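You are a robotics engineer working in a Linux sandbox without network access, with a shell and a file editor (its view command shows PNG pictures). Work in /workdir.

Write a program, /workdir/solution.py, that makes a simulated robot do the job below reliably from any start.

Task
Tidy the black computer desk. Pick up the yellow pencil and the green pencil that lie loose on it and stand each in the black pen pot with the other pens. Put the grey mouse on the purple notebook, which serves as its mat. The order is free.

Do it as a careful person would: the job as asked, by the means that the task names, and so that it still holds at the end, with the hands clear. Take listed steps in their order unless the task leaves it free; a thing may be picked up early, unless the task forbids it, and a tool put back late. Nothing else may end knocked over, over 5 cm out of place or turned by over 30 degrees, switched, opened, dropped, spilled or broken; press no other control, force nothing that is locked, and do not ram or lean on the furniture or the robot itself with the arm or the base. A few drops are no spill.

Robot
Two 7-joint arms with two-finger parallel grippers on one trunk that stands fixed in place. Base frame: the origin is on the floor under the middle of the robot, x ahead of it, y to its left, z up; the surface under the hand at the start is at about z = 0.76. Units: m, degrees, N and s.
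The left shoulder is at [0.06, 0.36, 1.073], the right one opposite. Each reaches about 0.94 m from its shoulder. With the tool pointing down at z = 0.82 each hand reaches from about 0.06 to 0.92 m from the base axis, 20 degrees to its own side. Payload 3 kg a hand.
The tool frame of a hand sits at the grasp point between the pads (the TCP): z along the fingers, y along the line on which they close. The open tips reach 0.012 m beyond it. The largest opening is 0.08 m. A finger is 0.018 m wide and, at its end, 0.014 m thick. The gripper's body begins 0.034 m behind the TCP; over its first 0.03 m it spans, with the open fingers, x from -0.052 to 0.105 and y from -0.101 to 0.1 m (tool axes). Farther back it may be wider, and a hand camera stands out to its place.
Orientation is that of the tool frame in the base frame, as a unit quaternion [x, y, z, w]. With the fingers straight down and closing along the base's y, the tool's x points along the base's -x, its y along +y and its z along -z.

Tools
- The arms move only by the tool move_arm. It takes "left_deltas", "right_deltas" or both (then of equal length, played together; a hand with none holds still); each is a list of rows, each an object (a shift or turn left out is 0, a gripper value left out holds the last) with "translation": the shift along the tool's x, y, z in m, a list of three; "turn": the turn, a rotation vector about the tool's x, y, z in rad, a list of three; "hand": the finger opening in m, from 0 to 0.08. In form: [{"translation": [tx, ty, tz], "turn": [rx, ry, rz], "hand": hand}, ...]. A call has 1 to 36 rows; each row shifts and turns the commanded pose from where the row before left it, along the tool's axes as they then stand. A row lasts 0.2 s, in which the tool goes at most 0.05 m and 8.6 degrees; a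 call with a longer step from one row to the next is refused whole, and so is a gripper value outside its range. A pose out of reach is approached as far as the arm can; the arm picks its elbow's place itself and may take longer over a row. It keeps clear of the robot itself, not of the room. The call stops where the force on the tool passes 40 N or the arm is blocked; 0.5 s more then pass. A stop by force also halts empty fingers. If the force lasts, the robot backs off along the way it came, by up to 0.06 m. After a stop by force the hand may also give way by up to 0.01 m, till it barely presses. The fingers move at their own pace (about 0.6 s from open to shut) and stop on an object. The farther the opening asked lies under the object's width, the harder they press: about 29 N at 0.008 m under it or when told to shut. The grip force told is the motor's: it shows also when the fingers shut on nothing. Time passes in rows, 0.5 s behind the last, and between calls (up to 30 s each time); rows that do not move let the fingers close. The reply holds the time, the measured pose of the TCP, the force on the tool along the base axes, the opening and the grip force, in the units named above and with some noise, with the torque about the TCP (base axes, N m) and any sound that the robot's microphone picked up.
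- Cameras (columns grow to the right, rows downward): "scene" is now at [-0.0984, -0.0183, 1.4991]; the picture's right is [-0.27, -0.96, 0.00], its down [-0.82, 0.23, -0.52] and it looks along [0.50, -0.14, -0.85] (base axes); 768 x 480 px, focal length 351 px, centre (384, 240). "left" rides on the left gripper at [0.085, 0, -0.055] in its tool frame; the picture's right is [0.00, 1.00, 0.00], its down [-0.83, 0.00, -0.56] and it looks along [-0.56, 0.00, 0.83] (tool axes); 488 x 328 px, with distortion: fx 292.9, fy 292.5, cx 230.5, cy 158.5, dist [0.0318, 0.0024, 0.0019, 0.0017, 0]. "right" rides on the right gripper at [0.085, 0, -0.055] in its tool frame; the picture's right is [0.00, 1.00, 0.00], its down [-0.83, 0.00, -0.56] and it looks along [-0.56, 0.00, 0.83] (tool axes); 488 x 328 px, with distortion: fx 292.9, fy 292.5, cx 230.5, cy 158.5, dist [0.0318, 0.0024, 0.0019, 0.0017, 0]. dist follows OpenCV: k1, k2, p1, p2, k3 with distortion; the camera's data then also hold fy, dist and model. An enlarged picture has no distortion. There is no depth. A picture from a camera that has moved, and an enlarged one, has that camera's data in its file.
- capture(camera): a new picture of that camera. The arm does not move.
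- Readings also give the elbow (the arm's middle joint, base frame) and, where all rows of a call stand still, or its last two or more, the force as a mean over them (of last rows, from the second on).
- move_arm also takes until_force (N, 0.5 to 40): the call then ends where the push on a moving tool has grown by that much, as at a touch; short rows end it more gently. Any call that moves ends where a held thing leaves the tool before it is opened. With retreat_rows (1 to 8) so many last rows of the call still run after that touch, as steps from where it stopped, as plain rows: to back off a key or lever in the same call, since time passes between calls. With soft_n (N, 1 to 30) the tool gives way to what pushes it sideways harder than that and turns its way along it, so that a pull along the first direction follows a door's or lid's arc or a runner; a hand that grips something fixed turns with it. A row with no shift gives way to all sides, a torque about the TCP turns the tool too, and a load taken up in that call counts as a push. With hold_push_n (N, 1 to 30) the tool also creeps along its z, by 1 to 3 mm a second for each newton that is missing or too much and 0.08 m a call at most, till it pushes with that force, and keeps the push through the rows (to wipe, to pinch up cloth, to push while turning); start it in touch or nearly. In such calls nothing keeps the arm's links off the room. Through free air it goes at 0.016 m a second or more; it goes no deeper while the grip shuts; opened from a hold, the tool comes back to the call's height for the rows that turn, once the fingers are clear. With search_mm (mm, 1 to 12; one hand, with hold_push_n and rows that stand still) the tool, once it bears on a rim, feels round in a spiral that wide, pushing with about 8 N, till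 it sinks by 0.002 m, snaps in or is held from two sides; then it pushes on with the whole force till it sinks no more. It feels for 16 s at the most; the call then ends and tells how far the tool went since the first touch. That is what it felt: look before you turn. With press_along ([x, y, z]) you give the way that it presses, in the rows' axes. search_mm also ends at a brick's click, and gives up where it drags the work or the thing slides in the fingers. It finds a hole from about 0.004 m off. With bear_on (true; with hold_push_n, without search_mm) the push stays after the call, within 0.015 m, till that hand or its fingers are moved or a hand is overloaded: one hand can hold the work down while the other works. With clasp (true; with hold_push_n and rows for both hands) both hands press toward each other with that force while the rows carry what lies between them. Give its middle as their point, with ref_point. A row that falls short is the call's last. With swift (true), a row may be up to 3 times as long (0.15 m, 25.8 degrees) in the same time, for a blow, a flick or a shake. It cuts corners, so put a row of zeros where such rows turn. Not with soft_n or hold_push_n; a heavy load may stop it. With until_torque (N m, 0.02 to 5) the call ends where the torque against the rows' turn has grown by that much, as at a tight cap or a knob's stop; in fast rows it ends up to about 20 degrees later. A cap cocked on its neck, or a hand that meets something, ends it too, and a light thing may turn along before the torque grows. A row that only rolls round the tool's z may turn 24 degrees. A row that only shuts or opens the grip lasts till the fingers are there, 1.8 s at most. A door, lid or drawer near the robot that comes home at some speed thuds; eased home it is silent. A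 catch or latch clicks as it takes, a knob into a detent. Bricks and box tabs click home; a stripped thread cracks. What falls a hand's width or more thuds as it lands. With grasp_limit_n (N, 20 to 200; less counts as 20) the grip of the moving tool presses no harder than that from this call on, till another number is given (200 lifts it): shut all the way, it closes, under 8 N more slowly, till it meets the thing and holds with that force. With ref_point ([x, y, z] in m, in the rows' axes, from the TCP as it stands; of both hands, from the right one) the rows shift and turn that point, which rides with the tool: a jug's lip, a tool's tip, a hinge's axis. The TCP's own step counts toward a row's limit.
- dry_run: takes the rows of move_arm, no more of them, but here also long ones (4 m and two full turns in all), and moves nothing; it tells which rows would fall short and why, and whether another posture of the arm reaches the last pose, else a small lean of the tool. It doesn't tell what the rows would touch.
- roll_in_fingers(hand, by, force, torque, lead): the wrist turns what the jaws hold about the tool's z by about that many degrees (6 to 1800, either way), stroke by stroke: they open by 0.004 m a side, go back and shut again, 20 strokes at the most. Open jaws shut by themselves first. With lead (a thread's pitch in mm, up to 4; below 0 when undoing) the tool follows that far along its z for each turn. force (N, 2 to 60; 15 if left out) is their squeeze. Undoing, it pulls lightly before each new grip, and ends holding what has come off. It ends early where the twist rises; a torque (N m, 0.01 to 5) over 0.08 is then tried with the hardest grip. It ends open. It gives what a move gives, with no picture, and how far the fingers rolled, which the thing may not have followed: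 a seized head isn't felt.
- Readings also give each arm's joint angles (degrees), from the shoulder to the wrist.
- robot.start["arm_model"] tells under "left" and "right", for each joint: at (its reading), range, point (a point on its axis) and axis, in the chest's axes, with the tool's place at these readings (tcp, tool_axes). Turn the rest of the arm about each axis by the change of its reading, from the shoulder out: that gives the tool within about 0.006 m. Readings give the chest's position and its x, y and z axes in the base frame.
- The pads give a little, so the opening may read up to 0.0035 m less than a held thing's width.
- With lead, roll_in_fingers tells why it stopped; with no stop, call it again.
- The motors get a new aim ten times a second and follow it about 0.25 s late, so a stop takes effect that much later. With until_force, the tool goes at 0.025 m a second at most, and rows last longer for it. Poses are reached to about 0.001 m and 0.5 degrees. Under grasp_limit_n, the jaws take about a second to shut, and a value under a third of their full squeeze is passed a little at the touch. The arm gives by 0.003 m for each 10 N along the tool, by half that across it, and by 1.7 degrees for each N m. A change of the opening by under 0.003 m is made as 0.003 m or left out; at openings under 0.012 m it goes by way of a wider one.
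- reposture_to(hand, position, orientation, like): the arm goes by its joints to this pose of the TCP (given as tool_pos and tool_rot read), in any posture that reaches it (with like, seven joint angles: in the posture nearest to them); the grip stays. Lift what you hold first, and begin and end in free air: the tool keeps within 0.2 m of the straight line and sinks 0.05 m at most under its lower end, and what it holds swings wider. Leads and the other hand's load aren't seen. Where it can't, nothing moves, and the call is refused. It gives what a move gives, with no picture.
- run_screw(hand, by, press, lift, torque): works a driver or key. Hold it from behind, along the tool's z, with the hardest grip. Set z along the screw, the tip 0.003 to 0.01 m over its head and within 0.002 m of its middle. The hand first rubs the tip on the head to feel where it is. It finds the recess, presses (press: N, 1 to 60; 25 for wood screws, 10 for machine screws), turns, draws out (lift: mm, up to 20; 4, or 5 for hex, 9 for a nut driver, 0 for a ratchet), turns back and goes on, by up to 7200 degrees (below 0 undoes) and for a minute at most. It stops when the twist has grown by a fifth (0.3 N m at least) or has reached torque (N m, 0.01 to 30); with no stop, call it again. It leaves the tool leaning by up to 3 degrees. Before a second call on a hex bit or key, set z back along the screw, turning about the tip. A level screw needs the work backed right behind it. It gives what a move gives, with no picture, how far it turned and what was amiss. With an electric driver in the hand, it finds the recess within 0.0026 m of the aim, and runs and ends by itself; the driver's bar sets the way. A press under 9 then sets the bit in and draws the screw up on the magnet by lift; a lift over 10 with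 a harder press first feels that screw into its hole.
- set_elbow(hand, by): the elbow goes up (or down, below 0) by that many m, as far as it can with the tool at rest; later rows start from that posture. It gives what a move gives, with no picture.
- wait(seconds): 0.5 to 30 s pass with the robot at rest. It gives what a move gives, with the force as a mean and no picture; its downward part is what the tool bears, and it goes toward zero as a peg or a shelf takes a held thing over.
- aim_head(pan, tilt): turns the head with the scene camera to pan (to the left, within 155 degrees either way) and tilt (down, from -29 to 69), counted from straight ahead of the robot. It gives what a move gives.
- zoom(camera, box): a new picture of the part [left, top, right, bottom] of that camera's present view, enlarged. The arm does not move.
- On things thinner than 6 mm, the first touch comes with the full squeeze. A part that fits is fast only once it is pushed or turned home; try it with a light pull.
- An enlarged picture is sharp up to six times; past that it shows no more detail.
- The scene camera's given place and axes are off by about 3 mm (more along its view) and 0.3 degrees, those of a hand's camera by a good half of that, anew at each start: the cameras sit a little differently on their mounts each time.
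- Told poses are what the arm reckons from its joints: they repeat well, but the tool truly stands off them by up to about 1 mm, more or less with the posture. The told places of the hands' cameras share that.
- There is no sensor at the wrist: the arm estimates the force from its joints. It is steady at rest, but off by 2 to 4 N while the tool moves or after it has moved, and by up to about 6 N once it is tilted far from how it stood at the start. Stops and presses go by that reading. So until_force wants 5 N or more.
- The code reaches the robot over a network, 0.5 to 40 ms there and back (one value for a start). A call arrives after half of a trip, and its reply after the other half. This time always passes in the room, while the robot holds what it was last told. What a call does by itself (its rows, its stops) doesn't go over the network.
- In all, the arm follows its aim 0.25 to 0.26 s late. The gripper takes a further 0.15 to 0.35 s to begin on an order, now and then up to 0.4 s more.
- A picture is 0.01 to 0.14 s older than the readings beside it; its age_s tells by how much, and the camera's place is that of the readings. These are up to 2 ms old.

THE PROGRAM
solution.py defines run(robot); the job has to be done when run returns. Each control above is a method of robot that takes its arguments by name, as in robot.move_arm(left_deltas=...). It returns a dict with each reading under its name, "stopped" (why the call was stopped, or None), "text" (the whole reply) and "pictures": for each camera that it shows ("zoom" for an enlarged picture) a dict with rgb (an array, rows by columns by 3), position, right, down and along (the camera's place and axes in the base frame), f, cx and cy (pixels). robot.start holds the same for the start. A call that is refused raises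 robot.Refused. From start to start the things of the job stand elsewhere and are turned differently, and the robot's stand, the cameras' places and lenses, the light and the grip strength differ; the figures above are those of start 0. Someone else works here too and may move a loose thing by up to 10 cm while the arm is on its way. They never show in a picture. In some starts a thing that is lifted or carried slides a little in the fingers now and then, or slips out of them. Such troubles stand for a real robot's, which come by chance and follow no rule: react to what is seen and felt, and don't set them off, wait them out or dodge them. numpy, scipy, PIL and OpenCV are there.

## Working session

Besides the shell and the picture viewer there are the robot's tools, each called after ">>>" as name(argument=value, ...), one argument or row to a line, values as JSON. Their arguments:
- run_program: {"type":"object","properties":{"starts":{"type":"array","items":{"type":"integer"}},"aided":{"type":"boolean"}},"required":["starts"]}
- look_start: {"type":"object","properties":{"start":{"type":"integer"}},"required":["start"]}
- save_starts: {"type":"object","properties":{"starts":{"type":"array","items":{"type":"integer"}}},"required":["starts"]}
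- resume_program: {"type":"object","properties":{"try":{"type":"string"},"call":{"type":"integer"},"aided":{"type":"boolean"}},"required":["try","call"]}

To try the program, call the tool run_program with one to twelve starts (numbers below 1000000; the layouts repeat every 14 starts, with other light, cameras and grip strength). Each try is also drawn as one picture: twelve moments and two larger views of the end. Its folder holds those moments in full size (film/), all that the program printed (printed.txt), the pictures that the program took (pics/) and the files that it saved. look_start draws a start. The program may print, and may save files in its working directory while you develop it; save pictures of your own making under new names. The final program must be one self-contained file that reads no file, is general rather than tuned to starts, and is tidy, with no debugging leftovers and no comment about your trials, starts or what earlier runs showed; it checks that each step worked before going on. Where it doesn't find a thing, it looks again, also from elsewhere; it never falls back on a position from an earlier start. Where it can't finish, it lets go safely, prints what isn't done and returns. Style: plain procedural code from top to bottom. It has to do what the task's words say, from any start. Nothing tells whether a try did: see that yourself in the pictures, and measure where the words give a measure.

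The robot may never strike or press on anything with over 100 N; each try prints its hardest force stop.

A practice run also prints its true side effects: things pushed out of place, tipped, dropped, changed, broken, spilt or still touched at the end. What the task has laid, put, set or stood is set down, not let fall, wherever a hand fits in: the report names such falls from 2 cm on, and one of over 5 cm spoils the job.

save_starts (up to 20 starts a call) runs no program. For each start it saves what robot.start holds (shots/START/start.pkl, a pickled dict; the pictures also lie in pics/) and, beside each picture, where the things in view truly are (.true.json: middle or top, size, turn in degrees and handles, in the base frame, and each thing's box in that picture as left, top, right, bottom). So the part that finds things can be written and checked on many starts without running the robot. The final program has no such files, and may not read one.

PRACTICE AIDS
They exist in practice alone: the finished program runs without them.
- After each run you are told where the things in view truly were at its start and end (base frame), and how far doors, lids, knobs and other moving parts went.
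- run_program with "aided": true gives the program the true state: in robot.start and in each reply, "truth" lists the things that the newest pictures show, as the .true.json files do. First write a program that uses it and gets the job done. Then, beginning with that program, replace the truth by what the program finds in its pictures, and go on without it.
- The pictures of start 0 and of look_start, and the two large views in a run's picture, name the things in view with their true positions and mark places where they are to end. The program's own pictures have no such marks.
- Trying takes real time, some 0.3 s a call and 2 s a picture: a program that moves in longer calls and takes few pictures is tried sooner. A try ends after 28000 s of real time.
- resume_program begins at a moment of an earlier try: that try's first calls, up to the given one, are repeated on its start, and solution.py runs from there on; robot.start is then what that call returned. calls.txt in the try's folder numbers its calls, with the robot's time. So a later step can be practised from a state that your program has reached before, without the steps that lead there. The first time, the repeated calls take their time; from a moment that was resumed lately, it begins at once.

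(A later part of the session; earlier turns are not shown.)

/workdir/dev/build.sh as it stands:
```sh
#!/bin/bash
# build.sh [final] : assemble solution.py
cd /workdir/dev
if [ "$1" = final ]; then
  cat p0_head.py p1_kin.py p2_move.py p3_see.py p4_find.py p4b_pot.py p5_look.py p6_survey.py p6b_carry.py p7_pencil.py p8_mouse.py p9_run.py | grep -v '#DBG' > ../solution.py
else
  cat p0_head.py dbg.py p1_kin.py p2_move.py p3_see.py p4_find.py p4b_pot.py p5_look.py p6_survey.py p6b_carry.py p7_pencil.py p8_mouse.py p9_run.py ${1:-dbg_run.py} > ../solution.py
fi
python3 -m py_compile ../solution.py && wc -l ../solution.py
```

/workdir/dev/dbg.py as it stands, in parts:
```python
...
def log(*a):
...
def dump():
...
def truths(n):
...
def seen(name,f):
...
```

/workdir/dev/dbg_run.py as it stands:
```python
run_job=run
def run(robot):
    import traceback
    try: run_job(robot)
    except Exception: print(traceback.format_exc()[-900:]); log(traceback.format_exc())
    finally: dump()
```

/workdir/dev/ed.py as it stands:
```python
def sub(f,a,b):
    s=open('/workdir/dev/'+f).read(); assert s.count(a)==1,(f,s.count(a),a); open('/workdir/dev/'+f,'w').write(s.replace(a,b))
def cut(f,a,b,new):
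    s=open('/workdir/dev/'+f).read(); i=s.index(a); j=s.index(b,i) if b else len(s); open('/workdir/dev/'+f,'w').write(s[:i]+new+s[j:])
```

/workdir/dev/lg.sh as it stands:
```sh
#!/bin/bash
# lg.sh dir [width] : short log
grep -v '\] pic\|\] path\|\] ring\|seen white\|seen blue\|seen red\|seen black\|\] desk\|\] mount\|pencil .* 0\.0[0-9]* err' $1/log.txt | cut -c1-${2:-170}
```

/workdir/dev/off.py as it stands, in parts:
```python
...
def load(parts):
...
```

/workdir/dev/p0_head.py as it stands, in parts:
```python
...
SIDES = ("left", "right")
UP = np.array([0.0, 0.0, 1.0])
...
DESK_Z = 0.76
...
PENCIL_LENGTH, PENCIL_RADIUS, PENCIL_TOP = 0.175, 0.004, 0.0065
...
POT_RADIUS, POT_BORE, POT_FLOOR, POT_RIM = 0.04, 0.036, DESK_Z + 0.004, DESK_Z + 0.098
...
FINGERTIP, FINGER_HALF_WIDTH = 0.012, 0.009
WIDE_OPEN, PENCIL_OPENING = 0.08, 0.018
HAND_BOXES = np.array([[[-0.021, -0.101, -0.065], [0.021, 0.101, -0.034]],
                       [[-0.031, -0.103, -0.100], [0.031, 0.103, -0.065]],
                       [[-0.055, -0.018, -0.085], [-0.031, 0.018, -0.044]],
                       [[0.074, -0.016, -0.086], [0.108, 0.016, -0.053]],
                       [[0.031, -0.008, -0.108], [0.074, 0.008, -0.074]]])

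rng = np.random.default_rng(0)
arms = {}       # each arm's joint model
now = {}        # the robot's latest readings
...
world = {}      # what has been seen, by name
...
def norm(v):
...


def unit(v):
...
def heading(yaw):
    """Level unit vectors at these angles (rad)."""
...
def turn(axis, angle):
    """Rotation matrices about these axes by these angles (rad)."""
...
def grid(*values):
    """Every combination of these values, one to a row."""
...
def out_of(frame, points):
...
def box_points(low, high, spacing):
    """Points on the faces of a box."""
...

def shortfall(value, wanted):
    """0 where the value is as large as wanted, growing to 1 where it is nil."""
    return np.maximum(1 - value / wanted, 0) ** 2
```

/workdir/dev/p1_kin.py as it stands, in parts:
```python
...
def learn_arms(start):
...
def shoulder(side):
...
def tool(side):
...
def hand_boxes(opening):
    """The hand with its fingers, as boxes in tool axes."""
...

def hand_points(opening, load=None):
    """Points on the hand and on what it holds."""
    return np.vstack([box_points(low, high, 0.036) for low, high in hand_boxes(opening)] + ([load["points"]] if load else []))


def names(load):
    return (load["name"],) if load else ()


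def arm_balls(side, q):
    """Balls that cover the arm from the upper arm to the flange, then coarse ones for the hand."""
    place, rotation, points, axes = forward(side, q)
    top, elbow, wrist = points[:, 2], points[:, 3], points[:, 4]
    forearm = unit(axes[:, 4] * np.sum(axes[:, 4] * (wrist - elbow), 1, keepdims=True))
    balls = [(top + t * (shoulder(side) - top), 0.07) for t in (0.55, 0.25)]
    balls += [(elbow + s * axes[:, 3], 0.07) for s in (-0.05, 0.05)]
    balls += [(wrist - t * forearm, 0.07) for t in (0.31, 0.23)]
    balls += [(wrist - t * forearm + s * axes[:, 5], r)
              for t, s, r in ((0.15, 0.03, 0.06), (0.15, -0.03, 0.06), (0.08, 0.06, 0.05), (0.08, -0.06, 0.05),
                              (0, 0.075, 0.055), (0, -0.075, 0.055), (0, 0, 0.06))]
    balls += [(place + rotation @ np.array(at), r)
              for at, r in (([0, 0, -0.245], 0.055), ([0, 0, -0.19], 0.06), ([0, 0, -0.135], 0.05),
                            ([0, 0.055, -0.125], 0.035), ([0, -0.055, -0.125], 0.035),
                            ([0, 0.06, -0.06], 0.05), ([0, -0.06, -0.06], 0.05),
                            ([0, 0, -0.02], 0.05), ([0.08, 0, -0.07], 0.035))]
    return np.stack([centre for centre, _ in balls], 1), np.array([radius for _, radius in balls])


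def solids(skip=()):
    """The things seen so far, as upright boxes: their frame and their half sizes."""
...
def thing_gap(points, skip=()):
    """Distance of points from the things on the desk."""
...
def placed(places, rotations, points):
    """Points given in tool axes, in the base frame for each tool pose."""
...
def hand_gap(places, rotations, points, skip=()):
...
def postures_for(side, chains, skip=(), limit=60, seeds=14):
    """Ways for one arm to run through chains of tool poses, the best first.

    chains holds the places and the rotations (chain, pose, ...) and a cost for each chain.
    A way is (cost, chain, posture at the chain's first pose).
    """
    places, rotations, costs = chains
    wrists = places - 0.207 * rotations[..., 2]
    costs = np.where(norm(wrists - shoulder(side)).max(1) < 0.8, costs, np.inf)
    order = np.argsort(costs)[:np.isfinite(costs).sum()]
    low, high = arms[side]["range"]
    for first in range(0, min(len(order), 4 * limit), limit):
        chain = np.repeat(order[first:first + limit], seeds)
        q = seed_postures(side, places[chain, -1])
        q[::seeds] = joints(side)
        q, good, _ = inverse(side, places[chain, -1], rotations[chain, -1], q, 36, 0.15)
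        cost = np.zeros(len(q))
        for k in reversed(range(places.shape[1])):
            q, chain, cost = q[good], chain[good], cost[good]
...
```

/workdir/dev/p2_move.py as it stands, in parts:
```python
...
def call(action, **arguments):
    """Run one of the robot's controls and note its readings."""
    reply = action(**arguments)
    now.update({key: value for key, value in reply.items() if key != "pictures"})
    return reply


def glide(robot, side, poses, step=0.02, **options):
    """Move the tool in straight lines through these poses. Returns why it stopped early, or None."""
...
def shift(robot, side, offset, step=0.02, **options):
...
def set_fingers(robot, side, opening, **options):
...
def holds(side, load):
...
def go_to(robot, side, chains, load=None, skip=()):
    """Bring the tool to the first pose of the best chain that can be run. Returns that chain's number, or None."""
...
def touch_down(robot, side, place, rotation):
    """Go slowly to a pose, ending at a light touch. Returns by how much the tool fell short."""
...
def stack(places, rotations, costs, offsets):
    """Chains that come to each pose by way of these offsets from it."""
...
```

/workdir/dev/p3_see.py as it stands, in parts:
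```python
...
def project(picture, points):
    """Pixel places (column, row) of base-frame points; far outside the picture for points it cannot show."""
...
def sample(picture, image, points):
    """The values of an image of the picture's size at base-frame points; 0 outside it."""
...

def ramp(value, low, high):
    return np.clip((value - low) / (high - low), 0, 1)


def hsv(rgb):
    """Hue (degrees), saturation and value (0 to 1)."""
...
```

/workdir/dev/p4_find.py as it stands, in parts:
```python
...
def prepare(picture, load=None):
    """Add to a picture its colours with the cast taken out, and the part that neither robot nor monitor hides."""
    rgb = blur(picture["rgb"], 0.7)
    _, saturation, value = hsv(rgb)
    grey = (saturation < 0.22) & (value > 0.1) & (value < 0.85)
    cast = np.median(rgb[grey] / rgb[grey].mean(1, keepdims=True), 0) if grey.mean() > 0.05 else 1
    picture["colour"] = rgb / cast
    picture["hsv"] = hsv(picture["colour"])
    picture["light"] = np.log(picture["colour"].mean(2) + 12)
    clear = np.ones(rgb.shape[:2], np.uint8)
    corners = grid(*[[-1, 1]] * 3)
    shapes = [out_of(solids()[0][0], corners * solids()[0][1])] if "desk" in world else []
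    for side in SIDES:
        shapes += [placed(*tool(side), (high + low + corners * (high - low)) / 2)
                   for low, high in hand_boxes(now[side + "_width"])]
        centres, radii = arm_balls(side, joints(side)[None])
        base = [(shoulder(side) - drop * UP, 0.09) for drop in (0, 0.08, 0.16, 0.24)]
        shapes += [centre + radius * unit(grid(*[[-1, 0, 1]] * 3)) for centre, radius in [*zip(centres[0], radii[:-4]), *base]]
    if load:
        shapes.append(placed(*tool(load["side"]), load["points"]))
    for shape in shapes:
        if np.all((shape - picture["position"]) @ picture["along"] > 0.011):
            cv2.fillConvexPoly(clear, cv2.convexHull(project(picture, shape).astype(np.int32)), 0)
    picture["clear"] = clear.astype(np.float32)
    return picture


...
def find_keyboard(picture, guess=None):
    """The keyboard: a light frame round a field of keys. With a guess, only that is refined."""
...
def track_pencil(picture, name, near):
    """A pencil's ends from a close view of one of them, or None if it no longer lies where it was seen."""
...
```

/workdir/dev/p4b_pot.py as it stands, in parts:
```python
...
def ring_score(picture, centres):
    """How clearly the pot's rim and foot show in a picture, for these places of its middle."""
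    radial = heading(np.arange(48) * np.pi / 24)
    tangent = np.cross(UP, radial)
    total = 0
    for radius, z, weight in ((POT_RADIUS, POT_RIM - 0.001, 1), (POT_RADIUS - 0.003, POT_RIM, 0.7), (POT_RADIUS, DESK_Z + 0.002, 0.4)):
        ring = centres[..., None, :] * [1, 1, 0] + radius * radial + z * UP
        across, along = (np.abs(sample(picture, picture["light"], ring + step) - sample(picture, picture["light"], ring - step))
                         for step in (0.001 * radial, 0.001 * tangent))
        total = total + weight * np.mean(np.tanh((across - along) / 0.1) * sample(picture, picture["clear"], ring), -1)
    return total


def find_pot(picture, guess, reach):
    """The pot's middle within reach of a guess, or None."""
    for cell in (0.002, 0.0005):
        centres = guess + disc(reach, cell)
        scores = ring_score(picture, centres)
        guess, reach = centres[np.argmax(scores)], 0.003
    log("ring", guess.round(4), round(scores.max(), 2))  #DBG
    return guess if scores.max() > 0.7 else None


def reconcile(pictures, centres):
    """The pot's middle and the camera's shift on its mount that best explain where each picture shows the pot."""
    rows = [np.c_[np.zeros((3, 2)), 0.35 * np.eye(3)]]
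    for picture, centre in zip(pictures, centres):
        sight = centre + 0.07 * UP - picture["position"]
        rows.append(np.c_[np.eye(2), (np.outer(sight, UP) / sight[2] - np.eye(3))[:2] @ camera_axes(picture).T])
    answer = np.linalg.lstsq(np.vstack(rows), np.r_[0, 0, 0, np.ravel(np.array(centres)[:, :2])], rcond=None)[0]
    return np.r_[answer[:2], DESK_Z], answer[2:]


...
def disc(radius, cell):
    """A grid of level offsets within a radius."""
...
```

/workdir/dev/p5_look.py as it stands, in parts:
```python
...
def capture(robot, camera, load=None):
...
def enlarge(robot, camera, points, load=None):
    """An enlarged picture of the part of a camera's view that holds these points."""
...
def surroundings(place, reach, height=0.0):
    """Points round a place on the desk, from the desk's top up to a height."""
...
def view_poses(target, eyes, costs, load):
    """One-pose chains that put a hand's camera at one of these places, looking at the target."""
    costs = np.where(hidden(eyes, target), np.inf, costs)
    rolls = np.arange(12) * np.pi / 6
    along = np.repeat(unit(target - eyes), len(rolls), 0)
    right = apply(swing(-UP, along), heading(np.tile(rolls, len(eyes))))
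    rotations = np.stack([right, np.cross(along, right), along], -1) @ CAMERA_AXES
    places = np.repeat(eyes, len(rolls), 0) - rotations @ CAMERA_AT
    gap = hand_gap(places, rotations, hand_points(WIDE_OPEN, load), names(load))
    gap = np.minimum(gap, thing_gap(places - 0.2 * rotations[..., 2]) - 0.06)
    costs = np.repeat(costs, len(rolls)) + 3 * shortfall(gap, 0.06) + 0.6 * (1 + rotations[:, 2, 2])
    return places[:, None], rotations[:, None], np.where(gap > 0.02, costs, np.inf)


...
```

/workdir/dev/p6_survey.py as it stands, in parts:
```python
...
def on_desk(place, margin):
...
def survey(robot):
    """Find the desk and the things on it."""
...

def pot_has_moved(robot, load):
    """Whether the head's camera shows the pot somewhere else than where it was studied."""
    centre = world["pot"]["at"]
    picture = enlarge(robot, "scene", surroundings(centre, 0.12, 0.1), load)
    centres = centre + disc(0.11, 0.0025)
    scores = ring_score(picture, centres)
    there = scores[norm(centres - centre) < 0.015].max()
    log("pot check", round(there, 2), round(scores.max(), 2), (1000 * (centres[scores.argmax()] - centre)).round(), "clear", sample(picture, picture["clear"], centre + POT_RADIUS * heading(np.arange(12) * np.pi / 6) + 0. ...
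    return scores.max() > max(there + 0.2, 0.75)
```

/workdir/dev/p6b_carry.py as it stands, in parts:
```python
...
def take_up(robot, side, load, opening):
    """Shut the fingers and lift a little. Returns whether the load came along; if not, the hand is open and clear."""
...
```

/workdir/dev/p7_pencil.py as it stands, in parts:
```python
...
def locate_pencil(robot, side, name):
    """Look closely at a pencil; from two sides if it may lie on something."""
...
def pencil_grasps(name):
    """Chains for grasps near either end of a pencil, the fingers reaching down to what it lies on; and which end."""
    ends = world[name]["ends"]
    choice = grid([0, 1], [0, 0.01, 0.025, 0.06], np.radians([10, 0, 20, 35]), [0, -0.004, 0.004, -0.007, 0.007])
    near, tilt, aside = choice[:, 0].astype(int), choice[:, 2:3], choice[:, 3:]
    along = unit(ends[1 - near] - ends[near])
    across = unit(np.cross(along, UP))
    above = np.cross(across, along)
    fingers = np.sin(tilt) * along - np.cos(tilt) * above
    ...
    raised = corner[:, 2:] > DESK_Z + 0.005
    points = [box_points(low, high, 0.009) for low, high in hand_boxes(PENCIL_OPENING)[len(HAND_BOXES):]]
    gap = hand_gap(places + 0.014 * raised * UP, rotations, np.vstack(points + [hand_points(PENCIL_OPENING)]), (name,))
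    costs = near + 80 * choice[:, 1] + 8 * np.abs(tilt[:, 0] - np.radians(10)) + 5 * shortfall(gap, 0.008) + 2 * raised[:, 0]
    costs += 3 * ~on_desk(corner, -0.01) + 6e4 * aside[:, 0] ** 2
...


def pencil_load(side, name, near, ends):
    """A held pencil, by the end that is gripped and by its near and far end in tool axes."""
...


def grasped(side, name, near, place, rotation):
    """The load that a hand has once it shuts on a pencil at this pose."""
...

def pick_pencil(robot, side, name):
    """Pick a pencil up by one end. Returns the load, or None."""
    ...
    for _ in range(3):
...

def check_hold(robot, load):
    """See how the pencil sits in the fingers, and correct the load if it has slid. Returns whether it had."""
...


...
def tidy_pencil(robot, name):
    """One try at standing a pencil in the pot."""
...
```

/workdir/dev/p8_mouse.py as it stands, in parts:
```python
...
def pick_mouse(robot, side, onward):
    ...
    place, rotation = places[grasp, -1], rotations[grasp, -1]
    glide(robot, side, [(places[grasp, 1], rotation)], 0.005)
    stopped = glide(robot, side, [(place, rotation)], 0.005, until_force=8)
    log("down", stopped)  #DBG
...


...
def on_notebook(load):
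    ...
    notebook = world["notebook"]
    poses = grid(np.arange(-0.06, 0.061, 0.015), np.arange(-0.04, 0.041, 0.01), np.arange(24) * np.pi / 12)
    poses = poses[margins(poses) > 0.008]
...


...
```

View /workdir/v/show.png

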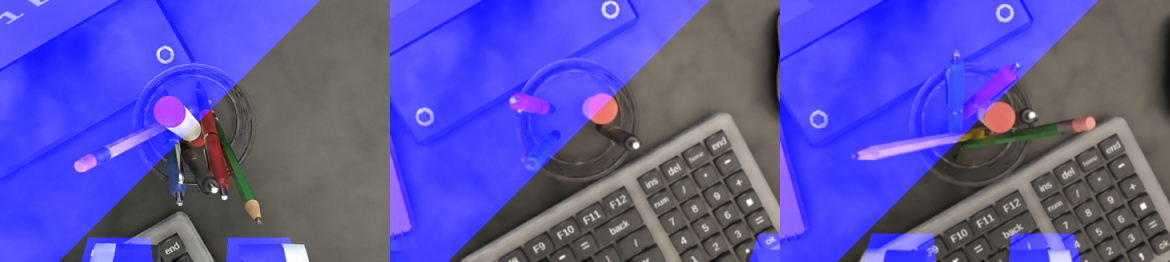

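```bash
cd /workdir/dev; python3 - <<'E'
from ed import *
sub('p4_find.py','shapes = [out_of(solids()[0][0], corners * solids()[0][1])] if "desk" in world else []','shapes = [out_of(frame, box_points(-half, half, 0.03)) for frame, half in solids()[:1] if "desk" in world]')
sub('p4_find.py','''        if np.all((shape - picture["position"]) @ picture["along"] > 0.011):
            cv2.fillConvexPoly(clear, cv2.convexHull(project(picture, shape).astype(np.int32)), 0)''','''        sight = shape - picture["position"]
        ahead = shape[sight @ picture["along"] > np.maximum(0.35 * norm(sight), 0.011)]
        if len(ahead):
            cv2.fillConvexPoly(clear, cv2.convexHull(project(picture, ahead).astype(np.int32)), 0)''')
sub('p4b_pot.py','''    radial = heading(np.arange(48) * np.pi / 24)
''','''    radial = heading(np.arange(72) * np.pi / 36)
''')
sub('p4b_pot.py','''        across, along = (np.abs(sample(picture, picture["light"], ring + step) - sample(picture, picture["light"], ring - step))
                         for step in (0.001 * radial, 0.001 * tangent))
        total = total + weight * np.mean(np.tanh((across - along) / 0.1) * sample(picture, picture["clear"], ring), -1)
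''','''        across, along = (sample(picture, picture["light"], ring + step) - sample(picture, picture["light"], ring - step)
                         for step in (0.001 * radial, 0.001 * tangent))
        across = np.abs(ndimage.uniform_filter1d(across, 3, mode="wrap"))
        along = ndimage.uniform_filter1d(np.abs(along), 3, mode="wrap")
        edge = np.maximum(across - 1.5 * along, 0) / (across + along + 0.03)
        total = total + weight * np.mean(edge * sample(picture, picture["clear"], ring), -1)
''')
cut('p4b_pot.py','def find_pot','def reconcile','''def find_pot(picture, guess, reach):
    """The pot's middle within reach of a guess, or None."""
    centres = guess + disc(reach, 0.002)
    scores = ring_score(picture, centres)
    rough = centres[np.argmax(scores)]
    rival = scores[norm(centres - rough) > 0.014].max()
    centres = rough + disc(0.003, 0.0005)
    scores = ring_score(picture, centres)
    log("ring", rough.round(4), round(scores.max(), 2), round(rival, 2))  #DBG
    return centres[np.argmax(scores)] if scores.max() > max(0.42, rival + 0.1) else None


''')
cut('p6_survey.py','def pot_has_moved',None,'''def pot_has_moved(robot, load):
    """Whether the head's camera shows the pot somewhere else than where it was studied."""
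    centre = world["pot"]["at"]
    picture = enlarge(robot, "scene", surroundings(centre, 0.12, 0.1), load)
    centres = centre + disc(0.11, 0.003)
    scores = ring_score(picture, centres)
    there = scores[norm(centres - centre) < 0.015].max()
    showing = sample(picture, picture["clear"], surroundings(centre, POT_RADIUS, POT_RIM - DESK_Z)[8:]).mean()
    log("pot check", round(there, 2), round(scores.max(), 2), (1000 * (centres[scores.argmax()] - centre)).round(), "clear", showing)  #DBG
    return there < 0.5 * showing and scores.max() > there + 0.15


''')
# cheap wrist test before sorting chains
sub('p0_head.py','rng = np','''WRIST_BALLS = np.array([[0, 0, -0.245, 0.055], [0, 0, -0.19, 0.06], [0, 0, -0.135, 0.05],
                        [0, 0.055, -0.125, 0.035], [0, -0.055, -0.125, 0.035]])
HAND_BALLS = np.array([[0, 0.06, -0.06, 0.05], [0, -0.06, -0.06, 0.05], [0, 0, -0.02, 0.05], [0.08, 0, -0.07, 0.035]])

rng = np''')
sub('p0_head.py',''']]])

WRIST''',''']]])
WRIST''')
cut('p1_kin.py','    balls += [(place + rotation @ np.array(at), r)','    return np.stack([centre','''    balls += [(place + rotation @ ball[:3], ball[3]) for ball in np.vstack([WRIST_BALLS, HAND_BALLS])]
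''')
sub('p1_kin.py','''    wrists = places - 0.207 * rotations[..., 2]
    costs = np.where(norm(wrists - shoulder(side)).max(1) < 0.8, costs, np.inf)
    order = np.argsort(costs)[:np.isfinite(costs).sum()]
''','''    stretch = norm(places - 0.207 * rotations[..., 2] - shoulder(side)).max(1)
    room = np.min(thing_gap(placed(places, rotations, WRIST_BALLS[:, :3]), skip) - WRIST_BALLS[:, 3], (1, 2))
    promise = np.where((stretch < 0.8) & (room > 0.008), costs + 3 * shortfall(room, 0.05) + 2 * ramp(stretch, 0.7, 0.8), np.inf)
    order = np.argsort(promise)[:np.isfinite(promise).sum()]
''')
sub('p3_see.py','''def ramp(value, low, high):
    return np.clip((value - low) / (high - low), 0, 1)


''','')
sub('p0_head.py','def shortfall','''def ramp(value, low, high):
    return np.clip((value - low) / (high - low), 0, 1)


def shortfall''')
sub('p5_look.py','''    gap = np.minimum(gap, thing_gap(places - 0.2 * rotations[..., 2]) - 0.06)
''','')
sub('p8_mouse.py','poses = grid(np.arange(-0.06, 0.061, 0.015), np.arange(-0.04, 0.041, 0.01), np.arange(24) * np.pi / 12)','poses = grid(np.linspace(-0.06, 0.06, 7), np.linspace(-0.036, 0.036, 5), np.arange(18) * np.pi / 9)')
sub('p2_move.py','''    now.update({key: value for key, value in reply.items() if key != "pictures"})
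''','''    now.update({key: value for key, value in reply.items() if key != "pictures"})
    if reply.get("stopped") and "until_force" not in arguments: log("STOP", action.__name__, reply["stopped"][:150], [tool(s)[0].round(3) for s in SIDES])  #DBG
''')
# nudge
sub('p7_pencil.py','def pencil_load','''def nudges(name):
    """Chains that push one end of a pencil along and aside with the shut fingers, away from what it lies against."""
    ends = world[name]["ends"]
    near, sign, cover, flip, tilt = grid([0, 1], [-1, 1], [0.002, 0.005, 0.009], [-1, 1], [0, 0.2, -0.2]).T
    end = ends[near.astype(int)] * [1, 1, 0] + DESK_Z * UP
    along = unit((ends[1 - near.astype(int)] - end) * [1, 1, 0])
    aside = sign[:, None] * np.cross(along, UP)
    rotations = turn(along, tilt) @ np.stack([flip[:, None] * np.cross(UP, along), flip[:, None] * along, 0 * along - UP], -1)
    touch = end - 0.014 * along + (FINGER_HALF_WIDTH - cover[:, None]) * aside - FINGERTIP * rotations[..., 2]
    touch += (0.0015 + FINGER_HALF_WIDTH * np.abs(tilt[:, None])) * UP
    start, push = touch - 0.008 * along, 0.042 * along + 0.024 * aside
    places = np.stack([start + 0.1 * UP, start + 0.02 * UP, start, touch + 0.002 * along, touch + push], 1)
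    rotations = np.repeat(rotations[:, None], places.shape[1], 1)
    gap = hand_gap(places, rotations, np.vstack([finger_points(0), hand_points(0)]), (name,)).min(1)
    moved = np.stack([end + push, end + (PENCIL_LENGTH + 0.04) * along], 1) + PENCIL_RADIUS * UP
    room = thing_gap(moved, (name,))
    costs = 8 * shortfall(room[:, 0], 0.03) + 4 * shortfall(room[:, 1], 0.003).clip(0, 2) + 3 * ~on_desk(moved, -0.015).all(1)
    costs += shortfall(gap, 0.003) + 2 * shortfall(cover, 0.007) + 2 * np.abs(tilt)
    return places, rotations, np.where((gap > -0.004) & (room[:, 0] > 0.012), costs, np.inf)


def nudge(robot, side, name):
    """Push a pencil a little way out from where the fingers do not fit round it."""
    set_fingers(robot, side, 0)
    places, rotations, _ = chains = nudges(name)
    way = go_to(robot, side, chains, skip=(name,))
    log("nudge", way, way is not None and chains[2][way].round(2))  #DBG
    if way is not None:
        (_, above, start, touch, end), rotation = places[way], rotations[way, 0]
        aside = unit(np.cross(touch - start, np.cross(end - touch, touch - start)))
        for offset in np.outer([0, 0.002, 0.004], aside):
            glide(robot, side, [(above + offset, rotation)], 0.01)
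            if touch_down(robot, side, start + offset, rotation) < 0.004:
                glide(robot, side, [(touch + offset, rotation), (end + offset, rotation)], 0.003, until_force=10)
                break
        shift(robot, side, 0.008 * unit(start - touch), 0.005)
        shift(robot, side, 0.08 * UP)
    set_fingers(robot, side, PENCIL_OPENING)


def pencil_load''')
sub('p7_pencil.py','''    points = [box_points(low, high, 0.009) for low, high in hand_boxes(PENCIL_OPENING)[len(HAND_BOXES):]]
    gap = hand_gap(places + 0.014 * raised * UP, rotations, np.vstack(points + [hand_points(PENCIL_OPENING)]), (name,))
''','''    points = np.vstack([finger_points(PENCIL_OPENING), hand_points(PENCIL_OPENING)])
    gap = hand_gap(places + 0.014 * raised * UP, rotations, points, (name,))
''')
sub('p1_kin.py','def names(load)','''def finger_points(opening):
    return np.vstack([box_points(low, high, 0.009) for low, high in hand_boxes(opening)[len(HAND_BOXES):]])


def names(load)''')
sub('p1_kin.py','''def hand_points(opening, load=None):
    """Points on the hand and on what it holds."""
''','''def hand_points(opening, load=None):
    """Points on the hand and on what it holds."""
''')
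cut('p7_pencil.py','def pick_pencil','def check_hold','''def reach_for(robot, side, name, chains, near):
    """Bring the fingers over a pencil, look again and lower them round it. Returns the load to be, or why there is none."""
    grasp = go_to(robot, side, chains, skip=(name,))
    if grasp is None:
        return "no room"
    glide(robot, side, [(chains[0][grasp, 1], chains[1][grasp, 1])], 0.015)
    picture = capture(robot, side)
    ends = track_pencil(picture, name, near[grasp])
    seen(name, None if ends is None else {"ends": ends})  #DBG
    outcome = "moved"
    if ends is not None:
        world[name] = {"ends": ends}
        if "keyboard" in world:
            world["keyboard"] = find_keyboard(picture, world["keyboard"]) or world["keyboard"]
        places, rotations, costs = pencil_grasps(name)[0]
        log("grasp", grasp, costs[grasp].round(2), costs.min().round(2))  #DBG
        place, rotation, outcome = places[grasp, -1], rotations[grasp, -1], "no room"
        if np.isfinite(costs[grasp]):
            glide(robot, side, [(place + 0.02 * UP, rotation)], 0.005)
            if touch_down(robot, side, place - 0.001 * UP, rotation) < 0.0055:
                return grasped(side, name, near[grasp], *tool(side))
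    shift(robot, side, 0.08 * UP)
    return outcome


def pick_pencil(robot, side, name):
    """Pick a pencil up by one end, after nudging it out if it lies too close to something. Returns the load, or None."""
    set_fingers(robot, side, PENCIL_OPENING)
    cramped = 0
    for _ in range(6):
        if not locate_pencil(robot, side, name):
            break
        chains, near = pencil_grasps(name)
        if cramped > 1 or chains[2].min() > 7:
            nudge(robot, side, name)
            cramped = 0
            continue
        outcome = reach_for(robot, side, name, chains, near)
        if outcome == "no room":
            cramped += 1
        elif outcome != "moved":
            return outcome if take_up(robot, side, outcome, PENCIL_OPENING) else None
    return None


''')
E
./build.sh; cd ..; grep -n 'capture' runs/014_start3/calls.txt | awk '$2>70 && $2<90'; awk '$2>70 && $2<76' runs/014_start3/calls.txt
```

```text
1852 ../solution.py
67:67 87.8 s capture
53 70.5 s reposture_to
54 71.5 s reposture_to
55 72.6 s reposture_to
56 73.7 s reposture_to
57 73.7 s zoom
```

```bash
cd /workdir/dev; python3 - <<'E'
from ed import *
sub('p7_pencil.py','''            glide(robot, side, [(place + 0.02 * UP, rotation)], 0.005)
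''','''            glide(robot, side, [(places[grasp, 1], rotation)], 0.005)
''')
E
cat > mkres.py <<'E'
# mkres.py start [body-file] : build a resumable debug solution
import sys,pickle,subprocess,numpy as np
st=pickle.load(open(f'/workdir/shots/{int(sys.argv[1])%14}/start.pkl','rb'))
def plain(x):
    if isinstance(x,dict): return {k:plain(v) for k,v in x.items() if k!='rgb'}
    return np.asarray(x).tolist()
base={k:plain(st[k]) for k in ('arm_model','chest position','chest axes')}
body=open('/workdir/dev/'+(sys.argv[2] if len(sys.argv)>2 else 'dbg_run.py')).read()
open('/workdir/dev/x_tmp.py','w').write(body+f'''
run_inner=run
def run(robot):
    class R:
        def __getattr__(s,n): return getattr(robot,n)
    r=R(); r.start=dict({base!r},**robot.start); r.start['pictures']={{c:robot.capture(camera=c)['pictures'][c] for c in ('scene','left','right')}}
    run_inner(r)
''')
subprocess.run(['/workdir/dev/build.sh','x_tmp.py'])
E
cat > x_one.py <<'E'
def run(robot):
    import traceback
    try:
        now.update({key: value for key, value in robot.start.items() if key != "pictures"}); learn_arms(robot.start)
        survey(robot)
        tidy_pencil(robot,"yellow pencil")
    except Exception: print(traceback.format_exc()[-900:]); log(traceback.format_exc())
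    finally: dump()
E
python3 mkres.py 3 x_one.py
```

```text
1861 ../solution.py
```

>>> resume_program(
  try="014_start3",
  call=57,
  aided=true,
)

```text
start 3: the program ran to its end; ended at 251 s after 128 calls; force stops 0; side effects: none; picture: runs/015_start3/film.png
truly, at the start (base frame, m): pencil middle [0.372, 0.056, 0.764], turned 83.0 degrees; pen pot middle [0.61, -0.074, 0.809], turned 76.0 degrees; pencil middle [0.544, 0.39, 0.764], turned 5.0 degrees; computer mouse middle [0.458, -0.315, 0.779], turned -164.0 degrees; notebook middle [0.783, 0.289, 0.766], turned -124.0 degrees; pen middle [0.61, -0.083, 0.823], turned 150.0 degrees; marker pen middle [0.627, -0.079, 0.83], turned -155.0 degrees; pen middle [0.601, -0.076, 0.823], turned 61.0 degrees; pen middle [0.608, -0.063, 0.823], turned -16.0 degrees; keyboard middle [0.48, 0.073, 0.773], turned -90.0 degrees
truly, at the end (base frame, m): pencil middle [0.588, -0.078, 0.838], turned 59.0 degrees; pen pot middle [0.61, -0.074, 0.809], turned 76.0 degrees; pencil middle [0.544, 0.39, 0.764], turned 5.0 degrees; computer mouse middle [0.458, -0.315, 0.779], turned -164.0 degrees; notebook middle [0.783, 0.289, 0.766], turned -124.0 degrees; pen middle [0.602, -0.075, 0.823], turned 60.0 degrees; pen middle [0.608, -0.062, 0.823], turned -18.0 degrees; pen middle [0.61, -0.084, 0.823], turned 151.0 degrees; marker pen middle [0.627, -0.078, 0.829], turned -152.0 degrees; keyboard middle [0.481, 0.072, 0.773], turned -90.0 degrees
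```

```bash
cd /workdir; dev/lg.sh runs/015_start3 140 | sed -n '6,40p'; grep 'pic' runs/015_start3/log.txt | tr '\n' ' ' | cut -c1-600
```

```text
[84] seen yellow pencil [0.395 0.06  0.765] 0 err [-4 -7  1] yaw 0 tilt 18
[84] seen green pencil None
[84] seen green pencil [0.542 0.381 0.764] 0 err [-2 -9  0] yaw 0 tilt 0
[84] arms yellow pencil []
[103] seen pot [ 0.611 -0.074  0.76 ] 0 err [1 0] yaw -76 tilt 0
[107] seen yellow pencil [0.4   0.067 0.764] 0 err [1 0 0] yaw 0 tilt 18
[107] lies 0.137 0.0099
[110] nudge 15 0.0
[115] touch 6 None [0.  0.6 0.1] [-0.1, 0.0, 0.1]
[125] seen yellow pencil [0.399 0.106 0.764] 0 err [1 1 0] yaw 0 tilt 18
[125] lies 0.1365 0.0028
[129] nudge 55 6.18
[133] touch 6 stopped in row 8 (left hand): the force  [0.6 0.4 9.7] [-0.6, 0.6, -1.6]
[134] touch 9 stopped in row 3 (left hand): the force  [0.6 0.6 9.7] [0.0, 1.6, -1.5]
[137] touch 6 stopped in row 8 (left hand): the force  [-0.5  0.   9.1] [0.0, 0.1, -0.1]
[138] touch 9 stopped in row 3 (left hand): the force  [-0.4  0.   9. ] [1.2, -0.8, -1.6]
[142] touch 6 stopped in row 8 (left hand): the force  [-0.2  0.5  8.7] [0.0, 0.7, -0.5]
[142] touch 9 stopped in row 2 (left hand): the force  [-0.   0.4  8.5] [-0.4, 1.0, -1.1]
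[149] seen yellow pencil [0.399 0.106 0.764] 0 err [1 1 0] yaw 0 tilt 18
[149] lies 0.1365 0.0029
[153] nudge 55 6.05
[158] touch 6 stopped in row 8 (left hand): the force  [-0.1  0.8  9.4] [0.4, 1.6, -2.1]
[159] touch 9 stopped in row 3 (left hand): the force  [-0.   1.3  9.5] [-0.5, 0.0, -2.0]
[162] touch 6 stopped in row 8 (left hand): the force  [-0.  -0.4  9.2] [-0.5, 0.3, -0.3]
[163] touch 9 stopped in row 3 (left hand): the force  [-0.  -0.5  9.2] [-1.3, 1.3, -1.2]
[166] touch 6 None [-0.1 -0.3  0.6] [-1.1, 1.1, -0.6]
[178] seen yellow pencil [0.398 0.105 0.764] 0 err [1 0 0] yaw -0 tilt 18
[178] lies 0.137 0.004
[183] seen yellow pencil [0.398 0.105 0.764] 0 err [1 0 0] yaw -0 tilt 18
[183] grasp 3 5.36 5.36
[187] touch 6 stopped in row 14 (left hand): the force [-0.3  0.7  1.7] [-1.2, -0.6, 0.3]
[189] shut 0.0068 25.7
[190] inhand yellow pencil true [70.4 -0.6 23. ] model [70.2  0.  22.8] w 0.0068 tilt 72 z [0.778, 0.788]
[190] held [[-0.0, -0.0, -0.0], [-1.0, 0.0, 2.0]]
[213] insert {'line': -0.0005, 'close': 0.0261, 'gap': 0.0269} lean 7.6 cost 9.15 8.38
[78] pic 0 scene  [84] pic 1 scene  [84] pic 2 scene  [84] pic 3 scene  [90] pic 4 left  [92] pic 5 left  [96] pic 6 left  [103] pic 7 left  [107] pic 8 left  [125] pic 9 left  [149] pic 10 left  [178] pic 11 left  [183] pic 12 left  [190] pic 13 left  [190] pic 14 left  [190] pic 15 left  [213] pic 16 left  [213] pic 17 left  [213] pic 18 left  [217] pic 19 left  [217] pic 20 left  [217] pic 21 left  [217] pic 22 scene  [229] pic 23 scene  [240] pic 24 left  [241] pic 25 left  [247] pic 26 left  [251] pic 27 left  
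```

```bash
cd /workdir; awk '$2>106 && $2<122' runs/015_start3/calls.txt; cat > dev/x_one.py <<'E'
def run(robot):
    import traceback
    try:
        now.update({key: value for key, value in robot.start.items() if key != "pictures"}); learn_arms(robot.start)
        side='left'; p,R=tool(side); print(p.round(4),R.round(2),now['left_width'])
        al=heading(np.radians(87)); asd=heading(np.radians(177))
        for d in [0.010*al]+[(0.04*al+0.024*asd)/5]*5:
            shift(robot,side,d,0.003,until_force=10)
            enlarge(robot,'scene',surroundings(np.array([0.4,0.04,0.76]),0.07))
            t=min(truths(('pencil',)),key=lambda t:norm(p-t['centre'])); print(tool(side)[0].round(4),t['centre'],t['yaw'],t['tilt'],t['foot_top_z'])
            capture(robot,'left')
    except Exception: print(traceback.format_exc()[-900:]); log(traceback.format_exc())
    finally: dump()
E
python3 dev/mkres.py 3 x_one.py
```

```text
83 106.7 s reposture_to
84 106.7 s capture
85 108.4 s move_arm
86 110.3 s reposture_to
87 112.5 s move_arm
88 115.0 s move_arm
89 119.5 s move_arm
90 120.4 s move_arm
91 121.7 s move_arm
1866 ../solution.py
```

>>> resume_program(
  try="015_start3",
  call=88,
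  aided=true,
)

```text
start 3: the program ran to its end; ended at 124 s after 21 calls; force stops 0; side effects: none; picture: runs/016_start3/film.png
truly, at the start (base frame, m): pencil middle [0.372, 0.056, 0.764], turned 83.0 degrees; pen pot middle [0.61, -0.074, 0.809], turned 76.0 degrees; pencil middle [0.544, 0.39, 0.764], turned 5.0 degrees; computer mouse middle [0.458, -0.315, 0.779], turned -164.0 degrees; notebook middle [0.783, 0.289, 0.766], turned -124.0 degrees; pen middle [0.61, -0.083, 0.823], turned 150.0 degrees; marker pen middle [0.627, -0.079, 0.83], turned -155.0 degrees; pen middle [0.601, -0.076, 0.823], turned 61.0 degrees; pen middle [0.608, -0.063, 0.823], turned -16.0 degrees; keyboard middle [0.48, 0.073, 0.773], turned -90.0 degrees
truly, at the end (base frame, m): pencil middle [0.398, 0.102, 0.764], turned 83.0 degrees; pen pot middle [0.61, -0.074, 0.809], turned 76.0 degrees; pencil middle [0.544, 0.39, 0.764], turned 5.0 degrees; computer mouse middle [0.458, -0.315, 0.779], turned -164.0 degrees; keyboard middle [0.48, 0.073, 0.773], turned -90.0 degrees; pen middle [0.601, -0.076, 0.823], turned 61.0 degrees; pen middle [0.608, -0.063, 0.823], turned -16.0 degrees; pen middle [0.61, -0.083, 0.823], turned 150.0 degrees; marker pen middle [0.627, -0.079, 0.83], turned -155.0 degrees
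[ 0.3944 -0.0414  0.7737] [[-1.    0.05 -0.  ]
 [ 0.05  1.   -0.  ]
 [ 0.   -0.   -1.  ]] 0.0
[ 0.3945 -0.0317  0.7735] [0.399, 0.068, 0.764] 87.0 18 [0.759, 0.769]
[ 0.3908 -0.0234  0.7734] [0.399, 0.076, 0.764] 86.0 18 [0.759, 0.769]
[ 0.3862 -0.0157  0.7737] [0.398, 0.084, 0.764] 86.0 18 [0.759, 0.769]
[ 0.3824 -0.0065  0.7733] [0.398, 0.092, 0.764] 85.0 18 [0.759, 0.769]
[0.3775 0.001  0.7737] [0.398, 0.1, 0.764] 84.0 18 [0.759, 0.769]
[0.3731 0.0098 0.7731] [0.398, 0.102, 0.764] 83.0 18 [0.759, 0.769]
```

```bash
cd /workdir; sed -i 's|\[(0.04\*al+0.024\*asd)/5\]\*5|[(0.08*al+0.02*asd)/5]*5|; /capture(robot,.left.)/d' dev/x_one.py; python3 dev/mkres.py 3 x_one.py
```

```text
1865 ../solution.py
```

>>> resume_program(
  try="015_start3",
  call=88,
  aided=true,
)

```text
start 3: the program ran to its end; ended at 125 s after 15 calls; force stops 0; side effects: none; picture: runs/017_start3/film.png
truly, at the start (base frame, m): pencil middle [0.372, 0.056, 0.764], turned 83.0 degrees; pen pot middle [0.61, -0.074, 0.809], turned 76.0 degrees; pencil middle [0.544, 0.39, 0.764], turned 5.0 degrees; computer mouse middle [0.458, -0.315, 0.779], turned -164.0 degrees; notebook middle [0.783, 0.289, 0.766], turned -124.0 degrees; pen middle [0.61, -0.083, 0.823], turned 150.0 degrees; marker pen middle [0.627, -0.079, 0.83], turned -155.0 degrees; pen middle [0.601, -0.076, 0.823], turned 61.0 degrees; pen middle [0.608, -0.063, 0.823], turned -16.0 degrees; keyboard middle [0.48, 0.073, 0.773], turned -90.0 degrees
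truly, at the end (base frame, m): pencil middle [0.4, 0.149, 0.764], turned 83.0 degrees; pen pot middle [0.61, -0.074, 0.809], turned 76.0 degrees; pencil middle [0.544, 0.39, 0.764], turned 5.0 degrees; computer mouse middle [0.458, -0.315, 0.779], turned -164.0 degrees; notebook middle [0.783, 0.289, 0.766], turned -124.0 degrees; keyboard middle [0.48, 0.073, 0.773], turned -90.0 degrees; pen middle [0.608, -0.063, 0.823], turned -16.0 degrees; pen middle [0.601, -0.076, 0.823], turned 61.0 degrees; pen middle [0.61, -0.083, 0.823], turned 150.0 degrees; marker pen middle [0.627, -0.079, 0.83], turned -155.0 degrees
[ 0.3944 -0.0414  0.7737] [[-1.    0.05 -0.  ]
 [ 0.05  1.   -0.  ]
 [ 0.   -0.   -1.  ]] 0.0
[ 0.3947 -0.0312  0.7736] [0.399, 0.068, 0.764] 87.0 18 [0.759, 0.769]
[ 0.392  -0.0153  0.7736] [0.399, 0.084, 0.764] 87.0 18 [0.759, 0.769]
[0.3879 0.0016 0.773 ] [0.399, 0.101, 0.764] 86.0 18 [0.759, 0.769]
[0.3847 0.018  0.7734] [0.399, 0.117, 0.764] 85.0 18 [0.759, 0.769]
[0.3808 0.0344 0.7731] [0.399, 0.133, 0.764] 84.0 18 [0.759, 0.769]
[0.3783 0.0505 0.773 ] [0.4, 0.149, 0.764] 83.0 18 [0.759, 0.769]
```

```bash
cd /workdir; cat > dev/x_one.py <<'E'
def run(robot):
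    import traceback
    try:
        now.update({key: value for key, value in robot.start.items() if key != "pictures"}); learn_arms(robot.start)
        side='left'; p,R=tool(side)
        al=heading(np.radians(87)); asd=heading(np.radians(177)); end=np.array([0.399,0.0675,0.76])-0.0875*al
        def tell():
            enlarge(robot,'scene',surroundings(np.array([0.4,0.04,0.76]),0.07))
            t=min(truths(('pencil',)),key=lambda t:norm(p-t['centre'])); print(tool(side)[0].round(4),now['left_force'],t['centre'],t['yaw'],t['tilt'])
        shift(robot,side,0.02*UP)
        at=end+0.035*al+(0.009-0.005)*asd+(0.012+0.0072)*UP
        glide(robot,side,[(at+0.008*UP,R)]); touch_down(robot,side,at-0.003*UP,R); tell()
        for d in [0.004*asd]*4:
            shift(robot,side,d,0.002); tell()
        shift(robot,side,0.02*UP); tell()
    except Exception: print(traceback.format_exc()[-900:]); log(traceback.format_exc())
    finally: dump()
E
python3 dev/mkres.py 3 x_one.py
```

```text
1870 ../solution.py
```

>>> resume_program(
  try="015_start3",
  call=88,
  aided=true,
)

```text
start 3: the program ran to its end; ended at 125 s after 17 calls; force stops 0; side effects: none; picture: runs/018_start3/film.png
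truly, at the start (base frame, m): pencil middle [0.372, 0.056, 0.764], turned 83.0 degrees; pen pot middle [0.61, -0.074, 0.809], turned 76.0 degrees; pencil middle [0.544, 0.39, 0.764], turned 5.0 degrees; computer mouse middle [0.458, -0.315, 0.779], turned -164.0 degrees; notebook middle [0.783, 0.289, 0.766], turned -124.0 degrees; pen middle [0.61, -0.083, 0.823], turned 150.0 degrees; marker pen middle [0.627, -0.079, 0.83], turned -155.0 degrees; pen middle [0.601, -0.076, 0.823], turned 61.0 degrees; pen middle [0.608, -0.063, 0.823], turned -16.0 degrees; keyboard middle [0.48, 0.073, 0.773], turned -90.0 degrees
truly, at the end (base frame, m): pencil middle [0.398, 0.067, 0.764], turned 87.0 degrees; pen pot middle [0.61, -0.074, 0.809], turned 76.0 degrees; pencil middle [0.544, 0.39, 0.764], turned 5.0 degrees; computer mouse middle [0.458, -0.315, 0.779], turned -164.0 degrees; keyboard middle [0.48, 0.073, 0.773], turned -90.0 degrees; pen middle [0.601, -0.076, 0.823], turned 61.0 degrees; pen middle [0.608, -0.063, 0.823], turned -16.0 degrees; pen middle [0.61, -0.083, 0.823], turned 150.0 degrees; marker pen middle [0.627, -0.079, 0.83], turned -155.0 degrees
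[0.3925 0.0161 0.7805] [0.3, 0.1, 0.0] [0.399, 0.067, 0.764] 87.0 17
[0.3887 0.0159 0.7806] [-0.5, -0.2, 0.3] [0.398, 0.067, 0.764] 87.0 36
[0.3851 0.0158 0.7809] [-0.1, -0.1, -0.3] [0.398, 0.067, 0.764] 87.0 36
[0.3806 0.0159 0.7799] [-0.3, 1.5, -1.0] [0.398, 0.067, 0.764] 87.0 36
[0.3771 0.016  0.7799] [0.9, 1.1, -0.9] [0.398, 0.067, 0.764] 87.0 36
[0.3774 0.0165 0.8001] [-0.4, -0.6, -0.6] [0.398, 0.067, 0.764] 87.0 36
```

```bash
cd /workdir; sed -i 's|touch_down(robot,side,at-0.003\*UP,R); tell()|touch_down(robot,side,at-0.003*UP,R); shift(robot,side,-0.002*UP,0.001); tell()|' dev/x_one.py; python3 dev/mkres.py 3 x_one.py
```

```text
1870 ../solution.py
```

>>> resume_program(
  try="015_start3",
  call=88,
  aided=true,
)

```text
start 3: the program ran to its end; ended at 126 s after 18 calls; force stops 0; side effects: none; picture: runs/019_start3/film.png
truly, at the start (base frame, m): pencil middle [0.372, 0.056, 0.764], turned 83.0 degrees; pen pot middle [0.61, -0.074, 0.809], turned 76.0 degrees; pencil middle [0.544, 0.39, 0.764], turned 5.0 degrees; computer mouse middle [0.458, -0.315, 0.779], turned -164.0 degrees; notebook middle [0.783, 0.289, 0.766], turned -124.0 degrees; pen middle [0.61, -0.083, 0.823], turned 150.0 degrees; marker pen middle [0.627, -0.079, 0.83], turned -155.0 degrees; pen middle [0.601, -0.076, 0.823], turned 61.0 degrees; pen middle [0.608, -0.063, 0.823], turned -16.0 degrees; keyboard middle [0.48, 0.073, 0.773], turned -90.0 degrees
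truly, at the end (base frame, m): pencil middle [0.391, 0.067, 0.764], turned 89.0 degrees; pen pot middle [0.61, -0.074, 0.809], turned 76.0 degrees; pencil middle [0.544, 0.39, 0.764], turned 5.0 degrees; computer mouse middle [0.458, -0.315, 0.779], turned -164.0 degrees; keyboard middle [0.48, 0.073, 0.773], turned -90.0 degrees; pen middle [0.601, -0.076, 0.823], turned 61.0 degrees; pen middle [0.608, -0.063, 0.823], turned -16.0 degrees; pen middle [0.61, -0.083, 0.823], turned 150.0 degrees; marker pen middle [0.627, -0.079, 0.83], turned -155.0 degrees
[0.3932 0.0152 0.7805] [-0.8, 1.5, 5.7] [0.399, 0.067, 0.764] 87.0 14
[0.3893 0.0155 0.7804] [0.3, 3.2, 5.3] [0.397, 0.067, 0.764] 88.0 43
[0.3856 0.0152 0.7804] [0.0, 2.8, 3.3] [0.395, 0.067, 0.764] 88.0 72
[0.3816 0.0156 0.7802] [0.7, 0.5, 1.7] [0.393, 0.067, 0.764] 88.0 101
[0.377  0.0158 0.7781] [-0.9, 0.1, -0.5] [0.391, 0.067, 0.764] 89.0 164
[0.377  0.0157 0.7979] [0.4, 0.3, -0.5] [0.391, 0.067, 0.764] 89.0 162
```

```bash
cd /workdir/dev; python3 - <<'E'
from ed import *
cut('p7_pencil.py','def nudges','def pencil_load','''def rollings(name):
    """Chains that put the shut fingertips on a pencil and roll it aside, out to where one of its ends is free."""
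    ends = world[name]["ends"]
    share, sign, cover, flip, tilt = grid([0.2, 0.4, 0.6, 0.8], [-1, 1], [0.002, 0.005, 0.009, 0.013], [-1, 1], [0, 0.2, -0.2]).T[..., None]
    along = unit((ends[1] - ends[0]) * [1, 1, 0])
    aside = sign * np.cross(along, UP)
    rotations = turn(aside, tilt[:, 0]) @ np.stack(np.broadcast_arrays(flip * np.cross(UP, along), flip * along, -UP), -1)
    top = ends[0] + share * (ends[1] - ends[0]) + (PENCIL_RADIUS + 0.014 * np.abs(tilt)) * UP
    start = top + (FINGER_HALF_WIDTH - cover) * aside - FINGERTIP * rotations[..., 2]
    places = np.stack([start + 0.1 * UP, start + 0.022 * UP, start, start + (2 * cover + 0.003) * aside], 1)
    rotations = np.repeat(rotations[:, None], places.shape[1], 1)
    gap = hand_gap(places, rotations, np.vstack([finger_points(0), hand_points(0)]), (name,)).min(1)
    rolled = np.linspace(*ends, 12) + ((cover + 0.002) * aside)[:, None]
    room = thing_gap(rolled, (name,))
    free_end = np.maximum(room[:, :3].min(1), room[:, -3:].min(1))
    costs = 10 * shortfall(free_end, 0.028) + 2 * shortfall(room.min(1), 0.004).clip(0, 2) + 2 * shortfall(gap, 0.003)
    costs += 3 * ~on_desk(rolled, -0.012).all(1) + 4 * np.abs(tilt[:, 0]) - 0.2 * np.abs(share[:, 0] - 0.5)
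    return places, rotations, np.where(gap > -0.004, costs, np.inf)


def roll_out(robot, side, name):
    """Roll a pencil a little way out from where the fingers do not fit round it."""
    set_fingers(robot, side, 0)
    places, rotations, _ = chains = rollings(name)
    way = go_to(robot, side, chains, skip=(name,))
    log("nudge", way, way is not None and chains[2][way].round(2))  #DBG
    if way is not None:
        (_, above, start, end), rotation = places[way], rotations[way, 0]
        for offset in np.outer([0, 0.002, 0.004], unit(end - start)):
            glide(robot, side, [(above + offset, rotation)], 0.01)
            if touch_down(robot, side, start + offset - 0.002 * UP, rotation) < 0.0055:
                place = tool(side)[0] - 0.002 * UP
                glide(robot, side, [(place, rotation), (place + end - start - 2 * offset, rotation)], 0.002)
                break
        shift(robot, side, 0.08 * UP)
    set_fingers(robot, side, PENCIL_OPENING)


''')
sub('p7_pencil.py','            nudge(robot, side, name)','            roll_out(robot, side, name)')
sub('p7_pencil.py','after nudging it out','after rolling it out')
sub('p7_pencil.py','''    cramped = 0
    for _ in range(6):''','''    cramped = 0
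    for _ in range(8):''')
E
cat > x_one.py <<'E'
def run(robot):
    import traceback
    try:
        now.update({key: value for key, value in robot.start.items() if key != "pictures"}); learn_arms(robot.start)
        shift(robot,'left',0.1*UP)
        survey(robot)
        print(pick_pencil(robot,'left',"yellow pencil") is not None)
    except Exception: print(traceback.format_exc()[-900:]); log(traceback.format_exc())
    finally: dump()
E
python3 mkres.py 3 x_one.py
```

```text
1860 ../solution.py
```

>>> resume_program(
  try="015_start3",
  call=88,
  aided=true,
)

```text
start 3: the program ran to its end; ended at 160 s after 33 calls; force stops 0; side effects: pot of pens pencil2 is still touched; picture: runs/020_start3/film.png
truly, at the start (base frame, m): pencil middle [0.372, 0.056, 0.764], turned 83.0 degrees; pen pot middle [0.61, -0.074, 0.809], turned 76.0 degrees; pencil middle [0.544, 0.39, 0.764], turned 5.0 degrees; computer mouse middle [0.458, -0.315, 0.779], turned -164.0 degrees; notebook middle [0.783, 0.289, 0.766], turned -124.0 degrees; pen middle [0.61, -0.083, 0.823], turned 150.0 degrees; marker pen middle [0.627, -0.079, 0.83], turned -155.0 degrees; pen middle [0.601, -0.076, 0.823], turned 61.0 degrees; pen middle [0.608, -0.063, 0.823], turned -16.0 degrees; keyboard middle [0.48, 0.073, 0.773], turned -90.0 degrees
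truly, at the end (base frame, m): pencil middle [0.38, 0.068, 0.782], turned 88.0 degrees; pen pot middle [0.61, -0.074, 0.809], turned 76.0 degrees; pencil middle [0.544, 0.39, 0.764], turned 5.0 degrees; computer mouse middle [0.458, -0.315, 0.779], turned -164.0 degrees; notebook middle [0.783, 0.289, 0.766], turned -124.0 degrees; keyboard middle [0.48, 0.073, 0.773], turned -90.0 degrees; pen middle [0.601, -0.076, 0.823], turned 61.0 degrees; pen middle [0.608, -0.063, 0.823], turned -16.0 degrees; pen middle [0.61, -0.083, 0.823], turned 150.0 degrees; marker pen middle [0.627, -0.079, 0.83], turned -155.0 degrees
True
```

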